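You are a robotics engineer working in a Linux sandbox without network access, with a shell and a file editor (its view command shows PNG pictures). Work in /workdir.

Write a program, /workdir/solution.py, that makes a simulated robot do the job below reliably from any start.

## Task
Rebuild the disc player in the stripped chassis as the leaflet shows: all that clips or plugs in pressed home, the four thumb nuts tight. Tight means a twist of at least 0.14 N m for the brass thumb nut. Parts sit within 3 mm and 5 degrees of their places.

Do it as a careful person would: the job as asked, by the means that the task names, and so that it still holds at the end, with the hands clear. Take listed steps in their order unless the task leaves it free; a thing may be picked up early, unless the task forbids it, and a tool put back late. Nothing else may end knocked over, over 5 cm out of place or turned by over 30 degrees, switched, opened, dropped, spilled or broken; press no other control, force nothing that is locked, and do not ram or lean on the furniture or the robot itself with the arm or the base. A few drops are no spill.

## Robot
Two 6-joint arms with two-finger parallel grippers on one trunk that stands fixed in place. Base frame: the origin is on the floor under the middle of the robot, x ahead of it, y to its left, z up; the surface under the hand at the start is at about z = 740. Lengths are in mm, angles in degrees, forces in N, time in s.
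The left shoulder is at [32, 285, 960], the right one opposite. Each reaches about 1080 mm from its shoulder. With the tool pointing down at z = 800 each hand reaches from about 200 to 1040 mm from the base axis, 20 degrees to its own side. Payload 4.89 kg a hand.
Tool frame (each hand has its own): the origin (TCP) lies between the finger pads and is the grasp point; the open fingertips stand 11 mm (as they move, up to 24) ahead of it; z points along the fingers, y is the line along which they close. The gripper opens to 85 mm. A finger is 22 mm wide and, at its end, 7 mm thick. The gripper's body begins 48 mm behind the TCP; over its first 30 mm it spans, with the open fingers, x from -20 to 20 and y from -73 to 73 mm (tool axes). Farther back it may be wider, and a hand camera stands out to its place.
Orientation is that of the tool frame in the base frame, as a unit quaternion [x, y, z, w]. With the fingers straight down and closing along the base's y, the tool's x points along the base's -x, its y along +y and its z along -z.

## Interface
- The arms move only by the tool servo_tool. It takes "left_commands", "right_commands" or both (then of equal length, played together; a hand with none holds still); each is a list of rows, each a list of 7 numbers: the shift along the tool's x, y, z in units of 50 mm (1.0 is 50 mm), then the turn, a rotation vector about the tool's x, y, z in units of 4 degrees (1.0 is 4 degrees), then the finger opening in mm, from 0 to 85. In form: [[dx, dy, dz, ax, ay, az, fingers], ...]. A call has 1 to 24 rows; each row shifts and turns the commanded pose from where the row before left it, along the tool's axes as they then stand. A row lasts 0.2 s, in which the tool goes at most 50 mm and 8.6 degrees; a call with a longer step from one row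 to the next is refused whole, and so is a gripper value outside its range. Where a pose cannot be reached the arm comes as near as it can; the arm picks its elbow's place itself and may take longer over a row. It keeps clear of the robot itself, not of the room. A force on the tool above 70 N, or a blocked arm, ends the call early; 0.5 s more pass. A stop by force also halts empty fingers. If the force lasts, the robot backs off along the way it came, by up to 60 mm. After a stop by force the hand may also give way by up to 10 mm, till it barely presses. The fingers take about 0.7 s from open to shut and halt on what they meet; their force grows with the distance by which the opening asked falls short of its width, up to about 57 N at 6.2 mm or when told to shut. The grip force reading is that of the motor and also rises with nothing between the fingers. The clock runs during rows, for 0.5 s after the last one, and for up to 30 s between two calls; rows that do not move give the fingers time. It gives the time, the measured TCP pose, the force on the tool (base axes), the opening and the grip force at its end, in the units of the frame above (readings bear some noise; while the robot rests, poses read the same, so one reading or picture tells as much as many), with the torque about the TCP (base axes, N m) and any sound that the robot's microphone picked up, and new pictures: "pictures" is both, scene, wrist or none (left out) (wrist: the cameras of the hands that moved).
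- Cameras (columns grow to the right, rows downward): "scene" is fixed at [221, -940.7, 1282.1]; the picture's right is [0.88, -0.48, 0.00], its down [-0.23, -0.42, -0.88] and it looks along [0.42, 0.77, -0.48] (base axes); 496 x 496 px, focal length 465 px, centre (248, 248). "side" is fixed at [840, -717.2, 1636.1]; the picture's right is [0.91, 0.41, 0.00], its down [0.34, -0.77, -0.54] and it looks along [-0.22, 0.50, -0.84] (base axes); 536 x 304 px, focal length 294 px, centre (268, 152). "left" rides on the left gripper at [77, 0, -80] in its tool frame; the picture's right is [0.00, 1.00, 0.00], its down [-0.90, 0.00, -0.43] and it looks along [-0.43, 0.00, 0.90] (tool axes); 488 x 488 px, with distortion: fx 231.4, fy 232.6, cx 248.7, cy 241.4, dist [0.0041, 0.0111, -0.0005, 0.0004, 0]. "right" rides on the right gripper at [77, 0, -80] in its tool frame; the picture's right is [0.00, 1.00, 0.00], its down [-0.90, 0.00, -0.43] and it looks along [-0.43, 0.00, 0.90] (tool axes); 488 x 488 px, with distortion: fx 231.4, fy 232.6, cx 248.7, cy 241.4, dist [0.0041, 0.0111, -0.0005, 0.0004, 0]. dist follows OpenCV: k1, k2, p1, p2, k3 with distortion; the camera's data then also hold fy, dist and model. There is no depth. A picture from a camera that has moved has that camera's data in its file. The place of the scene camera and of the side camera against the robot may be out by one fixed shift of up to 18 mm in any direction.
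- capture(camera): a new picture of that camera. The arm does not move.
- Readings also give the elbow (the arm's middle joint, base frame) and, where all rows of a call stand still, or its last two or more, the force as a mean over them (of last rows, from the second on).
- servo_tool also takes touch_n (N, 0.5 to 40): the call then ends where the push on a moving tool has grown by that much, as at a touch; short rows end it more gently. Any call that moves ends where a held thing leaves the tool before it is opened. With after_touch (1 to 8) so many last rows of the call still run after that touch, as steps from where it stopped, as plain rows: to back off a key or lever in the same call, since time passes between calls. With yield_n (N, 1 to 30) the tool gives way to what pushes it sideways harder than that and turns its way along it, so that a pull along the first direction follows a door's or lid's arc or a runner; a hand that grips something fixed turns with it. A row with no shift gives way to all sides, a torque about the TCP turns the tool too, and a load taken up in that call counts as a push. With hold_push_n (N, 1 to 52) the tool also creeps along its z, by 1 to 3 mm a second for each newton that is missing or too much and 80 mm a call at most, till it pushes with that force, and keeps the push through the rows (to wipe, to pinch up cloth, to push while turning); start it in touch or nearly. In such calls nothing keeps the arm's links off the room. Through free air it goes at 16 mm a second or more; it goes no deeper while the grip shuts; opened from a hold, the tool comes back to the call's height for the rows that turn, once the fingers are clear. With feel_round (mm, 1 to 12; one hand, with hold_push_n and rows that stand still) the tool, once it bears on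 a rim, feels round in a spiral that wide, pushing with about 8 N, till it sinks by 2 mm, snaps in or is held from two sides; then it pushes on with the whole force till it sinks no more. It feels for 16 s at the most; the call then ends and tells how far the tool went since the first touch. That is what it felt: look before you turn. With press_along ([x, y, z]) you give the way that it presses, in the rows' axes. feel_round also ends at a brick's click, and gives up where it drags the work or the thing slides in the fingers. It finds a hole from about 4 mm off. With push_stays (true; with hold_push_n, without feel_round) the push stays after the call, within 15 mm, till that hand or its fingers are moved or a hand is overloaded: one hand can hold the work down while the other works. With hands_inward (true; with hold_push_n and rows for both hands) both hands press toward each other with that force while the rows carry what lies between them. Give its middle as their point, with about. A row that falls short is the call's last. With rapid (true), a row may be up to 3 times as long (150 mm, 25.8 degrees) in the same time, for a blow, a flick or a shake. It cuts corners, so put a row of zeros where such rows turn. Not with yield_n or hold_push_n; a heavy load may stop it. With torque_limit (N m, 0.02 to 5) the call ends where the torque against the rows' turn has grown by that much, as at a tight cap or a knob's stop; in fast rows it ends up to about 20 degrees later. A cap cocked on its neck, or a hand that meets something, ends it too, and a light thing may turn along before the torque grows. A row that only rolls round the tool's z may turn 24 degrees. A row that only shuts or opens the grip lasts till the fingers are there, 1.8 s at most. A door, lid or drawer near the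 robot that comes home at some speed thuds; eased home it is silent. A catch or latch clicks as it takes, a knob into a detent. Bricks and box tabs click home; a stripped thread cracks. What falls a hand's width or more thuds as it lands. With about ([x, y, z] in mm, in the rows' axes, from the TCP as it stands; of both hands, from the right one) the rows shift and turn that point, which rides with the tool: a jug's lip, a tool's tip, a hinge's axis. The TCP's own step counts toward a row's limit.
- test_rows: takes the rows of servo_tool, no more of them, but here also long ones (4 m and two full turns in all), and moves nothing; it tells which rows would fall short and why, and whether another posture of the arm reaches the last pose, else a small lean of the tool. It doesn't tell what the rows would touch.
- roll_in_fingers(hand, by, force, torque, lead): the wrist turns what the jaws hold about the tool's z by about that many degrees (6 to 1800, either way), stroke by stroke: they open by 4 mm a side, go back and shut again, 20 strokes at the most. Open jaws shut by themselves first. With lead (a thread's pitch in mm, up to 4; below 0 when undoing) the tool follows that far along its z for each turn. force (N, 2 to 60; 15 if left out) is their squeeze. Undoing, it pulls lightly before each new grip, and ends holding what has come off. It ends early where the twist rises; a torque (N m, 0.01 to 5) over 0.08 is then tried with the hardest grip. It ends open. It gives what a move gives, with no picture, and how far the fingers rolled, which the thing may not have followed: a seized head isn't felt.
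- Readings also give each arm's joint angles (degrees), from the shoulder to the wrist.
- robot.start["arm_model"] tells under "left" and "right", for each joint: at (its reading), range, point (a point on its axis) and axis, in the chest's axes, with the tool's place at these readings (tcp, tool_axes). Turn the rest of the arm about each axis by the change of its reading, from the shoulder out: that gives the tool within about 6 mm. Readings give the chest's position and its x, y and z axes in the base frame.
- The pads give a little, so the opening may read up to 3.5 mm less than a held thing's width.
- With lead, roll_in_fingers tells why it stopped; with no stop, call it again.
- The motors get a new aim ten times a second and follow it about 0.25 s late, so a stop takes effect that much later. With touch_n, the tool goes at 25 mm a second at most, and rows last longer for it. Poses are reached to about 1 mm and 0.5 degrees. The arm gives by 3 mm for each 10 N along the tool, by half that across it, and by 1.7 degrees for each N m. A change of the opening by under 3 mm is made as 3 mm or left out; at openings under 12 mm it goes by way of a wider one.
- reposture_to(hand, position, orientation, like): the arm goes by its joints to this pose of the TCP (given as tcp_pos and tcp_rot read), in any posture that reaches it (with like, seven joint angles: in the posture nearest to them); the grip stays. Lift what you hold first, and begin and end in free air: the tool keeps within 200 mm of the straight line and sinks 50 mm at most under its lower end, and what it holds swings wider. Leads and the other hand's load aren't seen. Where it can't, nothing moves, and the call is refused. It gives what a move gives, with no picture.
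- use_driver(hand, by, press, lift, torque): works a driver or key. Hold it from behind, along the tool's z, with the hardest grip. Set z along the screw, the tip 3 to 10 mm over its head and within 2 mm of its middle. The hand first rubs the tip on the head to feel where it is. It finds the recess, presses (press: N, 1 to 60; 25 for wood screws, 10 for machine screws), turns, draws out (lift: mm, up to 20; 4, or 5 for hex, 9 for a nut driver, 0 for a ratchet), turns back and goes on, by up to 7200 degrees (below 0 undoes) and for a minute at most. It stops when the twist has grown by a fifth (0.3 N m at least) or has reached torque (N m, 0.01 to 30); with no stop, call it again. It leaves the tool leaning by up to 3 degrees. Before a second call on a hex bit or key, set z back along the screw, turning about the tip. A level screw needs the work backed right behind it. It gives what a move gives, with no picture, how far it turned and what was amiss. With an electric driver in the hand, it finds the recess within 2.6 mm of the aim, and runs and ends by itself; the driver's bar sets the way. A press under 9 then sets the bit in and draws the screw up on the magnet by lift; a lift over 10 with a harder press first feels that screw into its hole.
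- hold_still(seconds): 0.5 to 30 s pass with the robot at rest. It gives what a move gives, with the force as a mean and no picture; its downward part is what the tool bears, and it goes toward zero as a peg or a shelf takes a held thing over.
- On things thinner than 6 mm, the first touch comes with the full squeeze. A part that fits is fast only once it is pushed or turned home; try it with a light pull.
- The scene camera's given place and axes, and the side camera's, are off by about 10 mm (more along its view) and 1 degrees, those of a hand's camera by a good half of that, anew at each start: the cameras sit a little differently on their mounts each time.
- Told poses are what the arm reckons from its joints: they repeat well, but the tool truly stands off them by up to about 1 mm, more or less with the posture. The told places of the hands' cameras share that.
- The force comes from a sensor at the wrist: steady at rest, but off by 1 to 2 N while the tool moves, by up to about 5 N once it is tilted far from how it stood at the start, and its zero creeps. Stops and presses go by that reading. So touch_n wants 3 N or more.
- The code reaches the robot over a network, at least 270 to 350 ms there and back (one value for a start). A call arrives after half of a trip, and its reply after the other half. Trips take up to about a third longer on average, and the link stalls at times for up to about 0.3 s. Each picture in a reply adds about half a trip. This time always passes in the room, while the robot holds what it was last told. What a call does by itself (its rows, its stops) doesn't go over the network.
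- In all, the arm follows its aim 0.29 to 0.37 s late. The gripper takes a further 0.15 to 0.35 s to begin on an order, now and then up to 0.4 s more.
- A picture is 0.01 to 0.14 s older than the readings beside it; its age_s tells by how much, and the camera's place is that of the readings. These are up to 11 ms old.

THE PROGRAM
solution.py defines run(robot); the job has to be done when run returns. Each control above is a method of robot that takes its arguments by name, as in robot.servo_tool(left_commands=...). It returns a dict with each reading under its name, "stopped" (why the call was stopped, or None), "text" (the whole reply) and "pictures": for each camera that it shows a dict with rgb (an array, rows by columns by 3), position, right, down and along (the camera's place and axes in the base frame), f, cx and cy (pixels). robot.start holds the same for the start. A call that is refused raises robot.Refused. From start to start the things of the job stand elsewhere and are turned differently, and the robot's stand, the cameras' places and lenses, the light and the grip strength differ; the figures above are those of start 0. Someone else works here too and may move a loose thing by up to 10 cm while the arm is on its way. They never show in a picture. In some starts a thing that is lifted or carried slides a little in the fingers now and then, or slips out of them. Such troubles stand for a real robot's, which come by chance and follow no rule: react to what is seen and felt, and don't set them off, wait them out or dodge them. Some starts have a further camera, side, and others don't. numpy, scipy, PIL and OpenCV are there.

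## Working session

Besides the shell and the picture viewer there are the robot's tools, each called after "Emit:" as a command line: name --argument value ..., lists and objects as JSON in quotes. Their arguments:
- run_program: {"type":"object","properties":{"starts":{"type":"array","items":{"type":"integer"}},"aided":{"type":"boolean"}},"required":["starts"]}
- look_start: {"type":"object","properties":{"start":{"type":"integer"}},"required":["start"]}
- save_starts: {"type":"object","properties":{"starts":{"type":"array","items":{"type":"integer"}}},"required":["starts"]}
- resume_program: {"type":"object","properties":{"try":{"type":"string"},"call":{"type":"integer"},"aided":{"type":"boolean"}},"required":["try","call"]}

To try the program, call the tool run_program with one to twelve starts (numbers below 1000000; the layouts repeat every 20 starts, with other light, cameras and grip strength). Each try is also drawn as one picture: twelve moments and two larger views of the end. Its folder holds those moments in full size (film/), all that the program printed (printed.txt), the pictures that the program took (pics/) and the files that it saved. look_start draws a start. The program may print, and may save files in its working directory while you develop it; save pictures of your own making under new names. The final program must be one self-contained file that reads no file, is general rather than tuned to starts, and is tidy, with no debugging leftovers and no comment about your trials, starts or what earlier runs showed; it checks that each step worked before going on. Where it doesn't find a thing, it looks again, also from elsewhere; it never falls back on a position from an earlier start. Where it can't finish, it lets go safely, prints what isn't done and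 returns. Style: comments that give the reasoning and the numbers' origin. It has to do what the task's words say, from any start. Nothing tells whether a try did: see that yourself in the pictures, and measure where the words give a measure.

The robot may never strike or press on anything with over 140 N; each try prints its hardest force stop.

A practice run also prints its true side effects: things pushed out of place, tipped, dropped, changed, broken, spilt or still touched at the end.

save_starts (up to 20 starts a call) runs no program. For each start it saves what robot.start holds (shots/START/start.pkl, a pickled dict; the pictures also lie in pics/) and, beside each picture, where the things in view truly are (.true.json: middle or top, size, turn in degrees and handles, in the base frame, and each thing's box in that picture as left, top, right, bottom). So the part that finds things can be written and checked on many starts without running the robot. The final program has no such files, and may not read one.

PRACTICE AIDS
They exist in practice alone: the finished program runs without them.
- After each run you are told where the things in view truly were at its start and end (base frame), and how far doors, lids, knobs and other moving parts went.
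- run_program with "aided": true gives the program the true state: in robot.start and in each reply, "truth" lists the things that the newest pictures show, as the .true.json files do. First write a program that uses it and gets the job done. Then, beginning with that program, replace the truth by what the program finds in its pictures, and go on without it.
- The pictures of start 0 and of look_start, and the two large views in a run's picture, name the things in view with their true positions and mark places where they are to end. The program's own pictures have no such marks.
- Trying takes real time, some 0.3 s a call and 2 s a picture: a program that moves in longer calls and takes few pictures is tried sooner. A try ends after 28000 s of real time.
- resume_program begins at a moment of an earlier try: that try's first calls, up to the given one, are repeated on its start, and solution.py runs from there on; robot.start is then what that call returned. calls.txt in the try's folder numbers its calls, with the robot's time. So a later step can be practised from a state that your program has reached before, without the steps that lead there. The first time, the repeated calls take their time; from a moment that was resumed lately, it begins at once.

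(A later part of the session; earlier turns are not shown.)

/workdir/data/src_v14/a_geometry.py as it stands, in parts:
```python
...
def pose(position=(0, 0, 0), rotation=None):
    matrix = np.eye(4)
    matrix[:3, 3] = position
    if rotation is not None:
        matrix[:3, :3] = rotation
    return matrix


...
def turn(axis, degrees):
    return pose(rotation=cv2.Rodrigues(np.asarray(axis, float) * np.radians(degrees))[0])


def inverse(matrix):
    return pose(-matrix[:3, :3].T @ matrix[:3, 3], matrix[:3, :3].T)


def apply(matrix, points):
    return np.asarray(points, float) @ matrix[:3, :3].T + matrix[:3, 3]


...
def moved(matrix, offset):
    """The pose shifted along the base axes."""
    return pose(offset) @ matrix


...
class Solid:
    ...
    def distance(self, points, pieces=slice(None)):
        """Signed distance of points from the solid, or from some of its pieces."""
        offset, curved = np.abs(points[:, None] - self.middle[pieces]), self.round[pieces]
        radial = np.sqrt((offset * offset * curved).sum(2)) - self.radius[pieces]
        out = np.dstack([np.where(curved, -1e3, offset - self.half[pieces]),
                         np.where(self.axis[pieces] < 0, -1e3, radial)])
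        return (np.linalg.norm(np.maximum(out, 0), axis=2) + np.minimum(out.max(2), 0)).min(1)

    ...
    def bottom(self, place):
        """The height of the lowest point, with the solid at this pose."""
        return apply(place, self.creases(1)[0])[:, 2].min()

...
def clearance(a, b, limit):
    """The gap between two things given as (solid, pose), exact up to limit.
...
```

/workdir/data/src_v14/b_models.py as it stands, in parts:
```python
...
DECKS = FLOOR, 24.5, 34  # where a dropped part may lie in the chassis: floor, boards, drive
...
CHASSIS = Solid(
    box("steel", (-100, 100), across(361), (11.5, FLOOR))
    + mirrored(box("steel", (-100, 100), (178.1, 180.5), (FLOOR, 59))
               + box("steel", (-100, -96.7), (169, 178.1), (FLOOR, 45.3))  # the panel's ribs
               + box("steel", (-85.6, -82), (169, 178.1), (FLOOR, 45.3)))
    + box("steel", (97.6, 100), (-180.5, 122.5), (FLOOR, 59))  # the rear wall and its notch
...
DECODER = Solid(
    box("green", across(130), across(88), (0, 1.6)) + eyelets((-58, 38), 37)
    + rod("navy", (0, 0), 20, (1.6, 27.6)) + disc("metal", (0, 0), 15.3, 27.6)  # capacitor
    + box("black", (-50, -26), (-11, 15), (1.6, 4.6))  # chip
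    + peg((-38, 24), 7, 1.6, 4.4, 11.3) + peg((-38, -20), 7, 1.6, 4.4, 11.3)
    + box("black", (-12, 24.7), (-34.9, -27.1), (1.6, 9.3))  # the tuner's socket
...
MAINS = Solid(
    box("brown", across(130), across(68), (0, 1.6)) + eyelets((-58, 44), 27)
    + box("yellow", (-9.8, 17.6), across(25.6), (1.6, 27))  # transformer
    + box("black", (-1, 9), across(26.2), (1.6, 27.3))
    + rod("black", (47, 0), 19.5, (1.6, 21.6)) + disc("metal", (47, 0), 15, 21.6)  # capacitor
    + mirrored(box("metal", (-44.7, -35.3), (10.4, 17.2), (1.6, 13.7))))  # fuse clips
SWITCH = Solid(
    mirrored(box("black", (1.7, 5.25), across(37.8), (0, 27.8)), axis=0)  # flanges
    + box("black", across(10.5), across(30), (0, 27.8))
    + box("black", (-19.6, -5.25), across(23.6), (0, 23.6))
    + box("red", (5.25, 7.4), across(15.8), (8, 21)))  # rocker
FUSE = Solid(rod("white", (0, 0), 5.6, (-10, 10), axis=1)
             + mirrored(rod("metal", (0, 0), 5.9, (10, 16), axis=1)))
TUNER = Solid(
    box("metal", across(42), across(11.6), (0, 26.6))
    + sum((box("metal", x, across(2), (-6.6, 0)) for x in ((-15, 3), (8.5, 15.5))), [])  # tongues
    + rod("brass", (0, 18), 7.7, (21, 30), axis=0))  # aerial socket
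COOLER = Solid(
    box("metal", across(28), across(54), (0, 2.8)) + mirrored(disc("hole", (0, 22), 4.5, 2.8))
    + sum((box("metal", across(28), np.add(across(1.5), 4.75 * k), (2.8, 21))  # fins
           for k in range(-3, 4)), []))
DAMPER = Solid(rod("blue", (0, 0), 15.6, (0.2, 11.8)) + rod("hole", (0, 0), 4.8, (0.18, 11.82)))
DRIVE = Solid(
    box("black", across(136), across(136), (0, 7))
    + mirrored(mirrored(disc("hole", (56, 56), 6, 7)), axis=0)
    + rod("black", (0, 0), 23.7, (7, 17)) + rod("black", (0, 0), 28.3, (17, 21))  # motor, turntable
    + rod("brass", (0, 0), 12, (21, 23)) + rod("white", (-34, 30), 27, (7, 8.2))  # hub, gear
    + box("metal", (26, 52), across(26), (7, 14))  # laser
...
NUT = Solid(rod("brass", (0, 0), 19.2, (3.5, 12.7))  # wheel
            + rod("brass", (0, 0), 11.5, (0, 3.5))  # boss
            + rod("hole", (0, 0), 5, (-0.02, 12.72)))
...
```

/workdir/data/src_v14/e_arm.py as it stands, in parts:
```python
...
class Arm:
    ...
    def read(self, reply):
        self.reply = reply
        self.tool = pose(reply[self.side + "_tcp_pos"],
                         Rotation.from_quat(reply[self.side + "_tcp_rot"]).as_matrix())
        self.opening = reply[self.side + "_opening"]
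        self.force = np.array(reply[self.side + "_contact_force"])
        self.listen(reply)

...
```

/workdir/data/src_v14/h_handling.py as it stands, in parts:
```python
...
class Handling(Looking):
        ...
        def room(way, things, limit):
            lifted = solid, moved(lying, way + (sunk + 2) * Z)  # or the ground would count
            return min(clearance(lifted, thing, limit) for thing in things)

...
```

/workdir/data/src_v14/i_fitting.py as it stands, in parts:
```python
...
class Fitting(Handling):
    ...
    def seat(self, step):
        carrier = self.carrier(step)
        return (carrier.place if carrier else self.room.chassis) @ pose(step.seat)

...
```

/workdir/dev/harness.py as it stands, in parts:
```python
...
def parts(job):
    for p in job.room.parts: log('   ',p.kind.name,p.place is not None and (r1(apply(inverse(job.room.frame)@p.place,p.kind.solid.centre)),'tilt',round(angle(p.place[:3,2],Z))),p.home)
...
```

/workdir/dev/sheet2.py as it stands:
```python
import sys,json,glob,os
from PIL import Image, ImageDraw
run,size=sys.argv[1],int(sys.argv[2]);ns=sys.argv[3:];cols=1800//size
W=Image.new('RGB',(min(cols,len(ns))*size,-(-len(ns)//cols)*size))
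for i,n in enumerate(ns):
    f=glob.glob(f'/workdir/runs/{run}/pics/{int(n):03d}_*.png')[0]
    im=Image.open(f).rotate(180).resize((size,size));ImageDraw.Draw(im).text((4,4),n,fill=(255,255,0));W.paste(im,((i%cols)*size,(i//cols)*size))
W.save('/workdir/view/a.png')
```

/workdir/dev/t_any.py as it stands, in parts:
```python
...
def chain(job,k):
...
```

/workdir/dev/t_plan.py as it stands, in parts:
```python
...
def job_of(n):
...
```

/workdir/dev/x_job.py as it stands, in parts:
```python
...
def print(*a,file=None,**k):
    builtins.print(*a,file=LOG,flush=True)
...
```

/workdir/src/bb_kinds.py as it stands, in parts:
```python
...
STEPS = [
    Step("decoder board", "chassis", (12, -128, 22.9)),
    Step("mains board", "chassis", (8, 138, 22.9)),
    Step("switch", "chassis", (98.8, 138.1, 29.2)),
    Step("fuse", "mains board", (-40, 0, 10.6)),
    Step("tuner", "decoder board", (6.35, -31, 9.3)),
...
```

```bash
cd /workdir && python3 dev/sheet2.py 068_start256 600 263 264 322; cat dev/t_put.py; cat src/i_fitting.py | sed -n 1,211p
```

```text
exec(open('/workdir/dev/t_re.py').read())
def put(run,ck,k,c,z,x):
    job=job_ck(run,ck);p=job.room.parts[k];z=unit(np.array(z,float));x=np.array(x,float);x=unit(x-z*(x@z))
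    p.place=job.room.frame@pose(c,np.c_[x,np.cross(z,x),z])@pose(-p.kind.solid.centre);return job,p
def tell(job,k):
    t=time.time();plan=job.choose(STEPS[k],());F=inverse(job.room.frame)
    print(plan and (plan.arm.side,gname(plan),plan.goal.kind,round(plan.cost,1),(F@plan.tool)[:3,3].round(),(F@plan.tool)[:3,2].round(2),(plan.goal.place-plan.start)[:3,3].round()),f'{time.time()-t:.0f}s',flush=True);return plan
# ---------------------------------------------------------------------------------------------
# Putting parts in
# ---------------------------------------------------------------------------------------------

TIGHT = 0.2  # N m: the task's 0.14 and a margin for the wrist sensor's noise
PITCH = 0.8  # the studs are M5


class Fitting(Handling):
    def carrier(self, step):
        return next((part for part in self.room.parts if part.kind.name == step.carrier), None)

    def seat(self, step):
        carrier = self.carrier(step)
        return (carrier.place if carrier else self.room.chassis) @ pose(step.seat)

    def see_seat(self, step, views, others):
        """Corrects the poses of the chassis and of the part's carrier by views of the seat."""
        room, carrier = self.room, self.carrier(step)
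        things = [each for each in others if each[0] not in (GROUND, CHASSIS)]
        for shifts, turns, reach in (((1, 1, 0.3), 0.2, 8), ((5, 5, 0.3), 1, 24)):
            freedom = leeway(LEVEL, shifts, (0.02, 0.02, turns))
            place, worth = fit(CHASSIS, room.chassis, views, freedom, things, reach)
            if worth > 0.3:
                break
        else:
            raise Trouble("the chassis is not where it was")
        room.move_chassis(place)
        if carrier:
            solid, freedom = carrier.kind.solid, leeway(LEVEL, (0.5, 0.5, 0.3), (0.02, 0.02, 0.15))
            things = [each for each in others if each[0] not in (GROUND, solid)]
            carrier.place, _ = fit(solid, carrier.place, views, freedom, things, 6)

    def blind(self, plan):
        """Whether the hand's own view of the seat would mislead: from over the panel it shows
        only the far wall, and from a leaning tool it is too flat to tell distances."""
        return plan.part.kind.solid is PANEL or angle(plan.arm.tool[:3, 2], -Z) > 30

    def line_up(self, step, plan):
        """Brings a held part just over its seat or holder. Returns the tool's pose for having the
        part right in it."""
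        arm, kind, goal = plan.arm, plan.part.kind, plan.goal
        view = self.bring_over(plan, goal.place, kind.entry + 14)
        if goal.kind == "seat":
            if not self.blind(plan):
                held = kind.solid, view.tool @ plan.hold
                self.see_seat(step, [view], self.room.things(but=[plan.part]) + [held])
            goal.place = kind.nearest(self.seat(step), goal.place)
        seated = kind.nearest(goal.place, arm.tool @ plan.hold) @ inverse(plan.hold)
        over = moved(seated, Z * (kind.entry + 2.5))
        arm.move([over], stride=5, touch_n=6)
        arm.settle(over, (0.4, 0.4, 1.5))
        return seated

    def find_wall(self, arm, seat, hold):
        """The panel has 0.6 mm to spare at either end, and pivots in the fingers if one lands on
        a side wall. So one end is dipped between the walls (44 mm high, their ribs 30) and slid
        along until it meets its own; then the other end follows. Returns the seat as felt."""
        end, along = shift(0, PANEL.size[1] / 2, 0), seat[:3, 1]
        tipped = seat @ shift(0, 0, 37) @ end @ turn(X, -2.5) @ inverse(end) @ inverse(hold)
        inside = moved(tipped, -5 * along)
        arm.move([moved(inside, 11 * Z), inside], stride=3, touch_n=5)
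        if arm.move([moved(tipped, 6 * along)], stride=0.7, touch_n=4):
            raise Trouble("the side wall was not felt")
        seat = moved(seat, along * (along @ (arm.tool - tipped)[:3, 3]))
        arm.move([seat @ shift(0, 0.2, 37) @ inverse(hold)], stride=2)
        arm.settle(seat @ shift(0, -0.6, 36) @ inverse(hold), (0.4, 0.4, 2), yaw=0.12)
        return seat @ shift(0, -0.6, 0)

    def sink(self, arm, seated, entry, rest, end, force):
        """Lowers a held part toward end over its seat. Where it sticks it gets a push, and then
        feels round for the way in. Tells whether it got down to about rest over its seat, or so
        near that a slide in the fingers may be the cause: feeling on would drag the chassis."""
        mark, idle, near = np.inf, 0, rest + np.clip(entry / 2 - rest, 2, 6)
        for action in itertools.islice(itertools.cycle("lpf"), 15):
            if action == "l":
                arm.lower(arm.tool[2, 3] - seated[2, 3] - end)
            elif action == "p" or not idle:
                arm.push(force)
            else:
                arm.push(force, feel_round=3)
            height = arm.tool[2, 3] - seated[2, 3]
            mark, idle = (height, 0) if height < mark - 2 else (mark, idle + 1)
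            if height < rest + 2 or (height < near and idle) or idle > 5:
                break
        return height < near

    def insert(self, step, plan):
        """Takes the held part down to its clips, its thread or its seat. Returns the tool's pose
        with the part right home."""
        arm, kind, short = plan.arm, plan.part.kind, plan.grip.short
        force = 20 if kind.solid is FUSE else 10  # it would roll off its clips if only laid on them
        for _ in range(2):
            seated = self.line_up(step, plan)
            # Fingers that cannot follow stop at the same height however deep they hold the part.
            deeper = max(0, (seated @ plan.hold @ plan.grip.tool - seated)[2, 3])
            rest = max(short and short + deeper, kind.catch * (plan.goal.kind == "seat"))
            if kind.solid is PANEL:  # once well between its ribs, it is safe to let go
                seat = self.find_wall(arm, seated @ plan.hold, plan.hold)
                seated, rest = seat @ inverse(plan.hold), 5
            if self.sink(arm, seated, kind.entry, rest, short - 2 if short else -4, force):
                drag = (arm.tool - seated)[:3, 3] * (1, 1, 0)
                if plan.goal.kind != "seat" or np.linalg.norm(drag) < 2.5:
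                    return seated
                # Feeling round has dragged the loose chassis along, or has let the narrow bridge
                # down beside a peg.
                if kind.solid is not BRIDGE:
                    self.room.move_chassis(moved(self.room.chassis, drag))
                    return moved(seated, drag)
            rise = seated[2, 3] + kind.entry + 14 - arm.tool[2, 3]
            arm.move([moved(arm.aim, rise * Z)], stride=8)
        raise Trouble("it does not go in")

    def press(self, arm, forces, lowest):
        """Raises the push step by step until a clip snaps: the jolt that follows is about twice
        the push. Gives up where the tool sinks below lowest, as when the fingers slide."""
        snaps = arm.snaps
        for force in forces:
            arm.push(force)
            if arm.snaps > snaps or arm.tool[2, 3] < lowest or arm.reply["stopped"]:
                break

    def press_top(self, arm, part, forces):
        """Presses on a part with the tips of the shut fingers, then draws back to look."""
        things = self.room.things(but=[part])
        tools = [part.place @ grip.tool for grip in grips(*part.kind.top, 0)]
        tool = min(tools, key=lambda each: (self.strain(arm, each) + apart(each, arm.aim)[1] / 90
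                                            - gap(each, 0, things, 2)))
        over = moved(tool, Z * (part.kind.catch + 7))
        self.travel(arm, moved(over, 12 * Z), 0)
        arm.move([over], stride=5, touch_n=5)
        arm.settle(over, (0.8, 0.8, 2))
        if not arm.lower(part.kind.catch + 10):
            raise Lost("it is not felt at its seat")
        self.press(arm, forces, tool[2, 3] - 2)
        arm.move([moved(arm.aim, (10 + 0.45 * arm.force[2]) * Z)])  # the arm first unbends
        arm.move([moved(arm.aim, 20 * Z)], 50, rest=1, look=True)

    def see_seated(self, step, plan, up):
        """How far over its seat the camera now shows a part, which may be as much as up."""
        part, solid = plan.part, plan.part.kind.solid
        edge_on = self.blind(plan) or solid is DISPLAY
        views = self.overview(plan.arm, part.place) if edge_on else [plan.arm.view()]
        with contextlib.suppress(Trouble):
            self.see_seat(step, views, self.room.things())
            part.place = part.kind.nearest(self.seat(step), part.place)
        lean, others = min(2, 60 / solid.extent), self.room.things(but=[part])[1:]
        freedom = leeway(upright_at(solid, part.place), (0.5, 0.5, 1.5), [lean] * 3)
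        place, worth = max((fit(solid, moved(part.place, height * Z), views, freedom, others, 8)
                            for height in np.arange(0, up + 1, 3.0)), key=second)
        # The display and the switch are thin enough to slip down beside their guides.
        for aside in (-6 * X, 6 * X) if solid in (DISPLAY, SWITCH) else ():
            freedom = leeway(pose(solid.centre), (0.7, 0.7, 0.3), (0.3, 4, 1))
            beside, worth_beside = fit(solid, part.place @ pose(aside), views, freedom, others)
            if worth_beside > worth + 0.03:
                part.place = beside
                raise Lost("it stands beside its seat")
        if worth < 0.18:  # a black part against the dark notch still gets 0.25
            raise Lost("it does not show at its seat")
        return (apply(place, solid.centre) - apply(part.place, solid.centre))[2]

    def screw_on(self, plan):
        """Runs a nut down its stud, some six turns. It is tight when a further try at the full
        twist hardly turns it."""
        arm, seated = plan.arm, plan.part.place @ plan.grip.tool  # however the nut sits in the grip
        arm.roll(450, TIGHT, PITCH)
        plan.hold = None
        for _ in range(7):
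            # Once the thread has taken, the fingers stay at one height and let the nut sink
            # between them. They creep as they roll, so they are set back each time.
            upright = swing(arm.tool[:3, 2], -Z) @ arm.tool
            level = pose(seated[:3, 3] + plan.grip.short * Z, upright[:3, :3])
            if arm.opening < plan.grip.width:
                arm.move([], plan.grip.width + 9, rest=2)
            arm.move([level], stride=2, touch_n=5)
            arm.settle(level, (0.8, 0.8, 0.7))
            tight, degrees = arm.roll(900, TIGHT, PITCH / 100)  # with no lead, no stop is told
            if degrees < 15:
                break
        arm.move([back(arm.aim, 30)], stride=10, look=True)
        return tight

    def put_in(self, step, plan):
        """Seats the held part, and presses or screws it home. What clips in is home when it has
        been heard to snap; the rest when it shows at the height of its seat."""
        arm, part, kind = plan.arm, plan.part, plan.part.kind
        short, snaps = plan.grip.short, arm.snaps
        seated = self.insert(step, plan)
        part.place = seated @ plan.hold
        if kind.solid is NUT:
            tight = self.screw_on(plan)
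            part.home = self.see_seated(step, plan, kind.catch) < 2.5 and tight
            if not part.home:
                raise Stuck("it did not come tight on its seat")
            return
        if not short and arm.snaps == snaps:
            # Over about 40 N the fingers slide; what merely drops in gets one light push.
            self.press(arm, range(10, 35, 6) if kind.catch else [10], seated[2, 3] - 1.5)
        self.let_go(plan)
        # Push fits take up to 45 N; what was pressed in the grip goes on from where that ended.
        forces = range(8 if short else 28, 53, 4) if kind.catch else [10, 20]
        for presses_left in range(5 if kind.top else 0, -1, -1):
            highest = max(kind.catch or 6, short)
            height = 0 if arm.snaps > snaps else self.see_seated(step, plan, highest)
            part.home = arm.snaps > snaps if kind.catch else height < 2.5
            if part.home:
                return
            if presses_left:
                self.press_top(arm, part, forces)
        part.place = moved(part.place, height * Z)
        raise Trouble("it did not go home")
```

View /workdir/view/a.png

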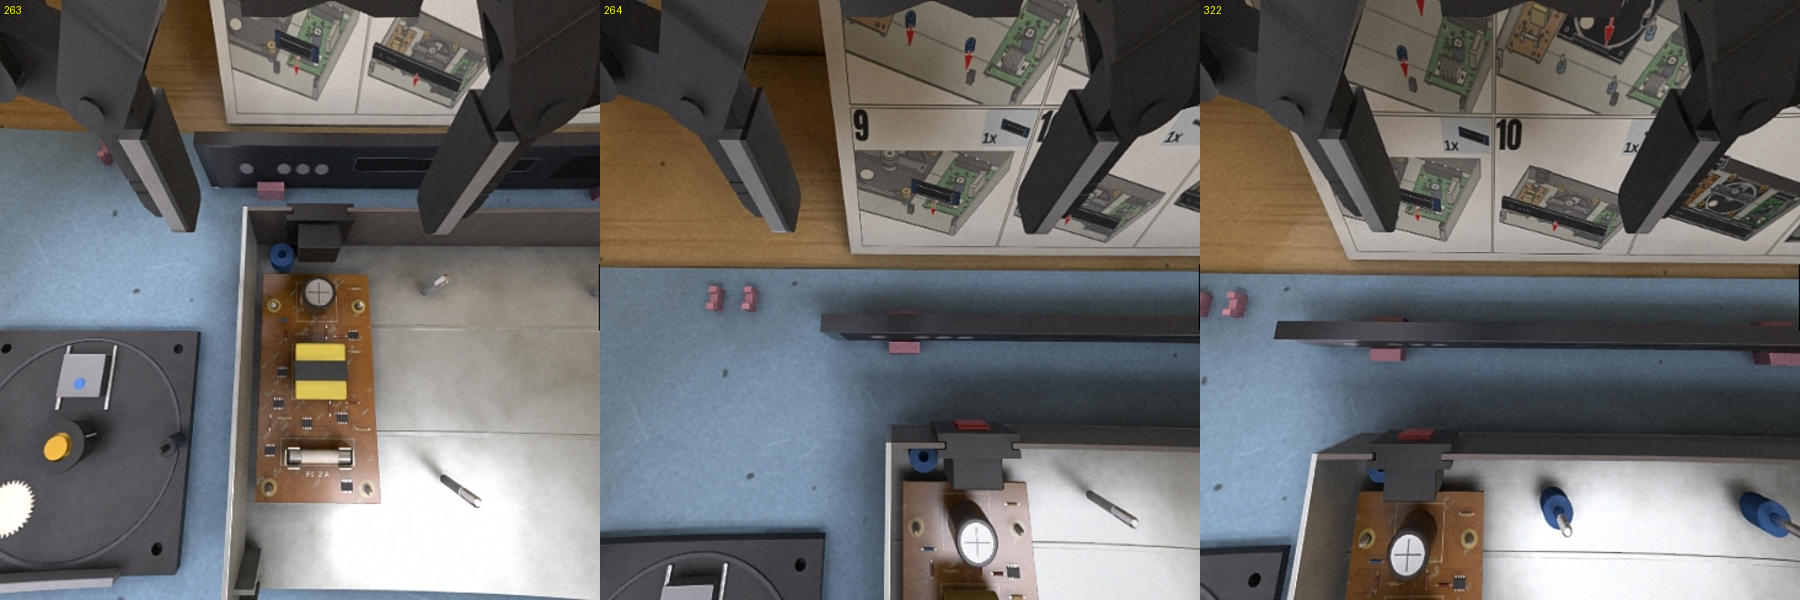

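```bash
cd /workdir && cat > dev/t_roll.py <<'E'
# round parts dropped in the chassis, sliding on until they meet something
import sys;B=sys.argv[1:];sys.argv=sys.argv[:1]
exec(open('/workdir/dev/t_any.py').read())
def case2(seed):
    rng=np.random.default_rng(seed);n=20+rng.integers(20);k=(9,14)[seed%2];job=job_of(n);R=job.room
    for i in range(k): R.parts[i].place=job.seat(STEPS[i]);R.parts[i].home=True
    part=R.parts[k];K=part.kind;S=K.solid;j=rng.integers(len(K.rests))
    things=[t for t in R.things([part]) if t[0] in (CHASSIS,MAINS,DECODER,SWITCH,FUSE,TUNER,COOLER,DRIVE,DAMPER,NUT)]
    ok=lambda q:min(clearance((S,moved(q,.8*Z)),t,1) for t in things)>=0.2
    def held(q):
        foot=np.r_[apply(q,S.centre)[:2],S.bottom(q)]
        return min(t[0].distance(apply(inverse(t[1]),foot[None]))[0] for t in things)<1
    while True:
        c=apply(R.frame,(rng.uniform(-80,90),K.side*rng.uniform(0,175),0))
        p=pose(c)@turn(Z,rng.uniform(0,360))@K.rests[j][0]@pose(-S.centre)
        Q=[moved(p,Z*(R.frame[2,3]+b-S.bottom(p))) for b in DECKS[::-1]]
        for q in Q:
            if not ok(q): break
            if held(q):
                d=np.cross(q[:3,2],Z)*rng.choice([-1,1]);rolls=np.linalg.norm(d)>.5
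                d=d if rolls else turn(Z,rng.uniform(0,360))[:3,0]
                for _ in range(int(rng.exponential(40 if rolls else 10))):
                    if not(ok(moved(q,d)) and held(moved(q,d))): break
                    q=moved(q,d)
                part.place=q;return job,k,j,n
if B:
    t00=time.time()
    for seed in eval(B[0]):
        if time.time()-t00>float(B[1]): break
        job,k,j,n=case2(seed);part=job.room.parts[k];L=inverse(job.room.frame)@part.place;t=time.time()
        if len(B)>2: job.plan_shove=lambda *a:None
        ok,o=chain(job,k)
        print('ok  ' if ok else 'FAIL',seed,n,part.kind.name,j,apply(L,part.kind.solid.centre).round().astype(int).tolist(),L[:3,2].round(1).tolist(),o,f'{time.time()-t:.0f}s',flush=True)
E
export OMP_NUM_THREADS=1 OPENBLAS_NUM_THREADS=1
(timeout 170 python3 dev/t_roll.py "range(0,1000)" 140 x > /tmp/o1.txt 2>&1 & timeout 170 python3 dev/t_roll.py "range(1000,2000)" 140 x > /tmp/o2.txt 2>&1; wait); cat /tmp/o1.txt /tmp/o2.txt | awk '{print $1,$4}' | sort | uniq -c;  grep -h -v "^ok" /tmp/o1.txt /tmp/o2.txt
```

```text
      2 FAIL damper
      1 FAIL thumb
     40 ok damper
     39 ok thumb
FAIL 1 29 thumb nut 1 [-27, -74, 21] [0.0, -0.0, -1.0] [None] 7s
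FAIL 40 31 damper 1 [42, 166, 32] [0.4, -0.9, -0.0] [None] 35s
FAIL 1028 31 damper 1 [-11, 126, 32] [0.9, -0.4, -0.0] [None] 41s
```

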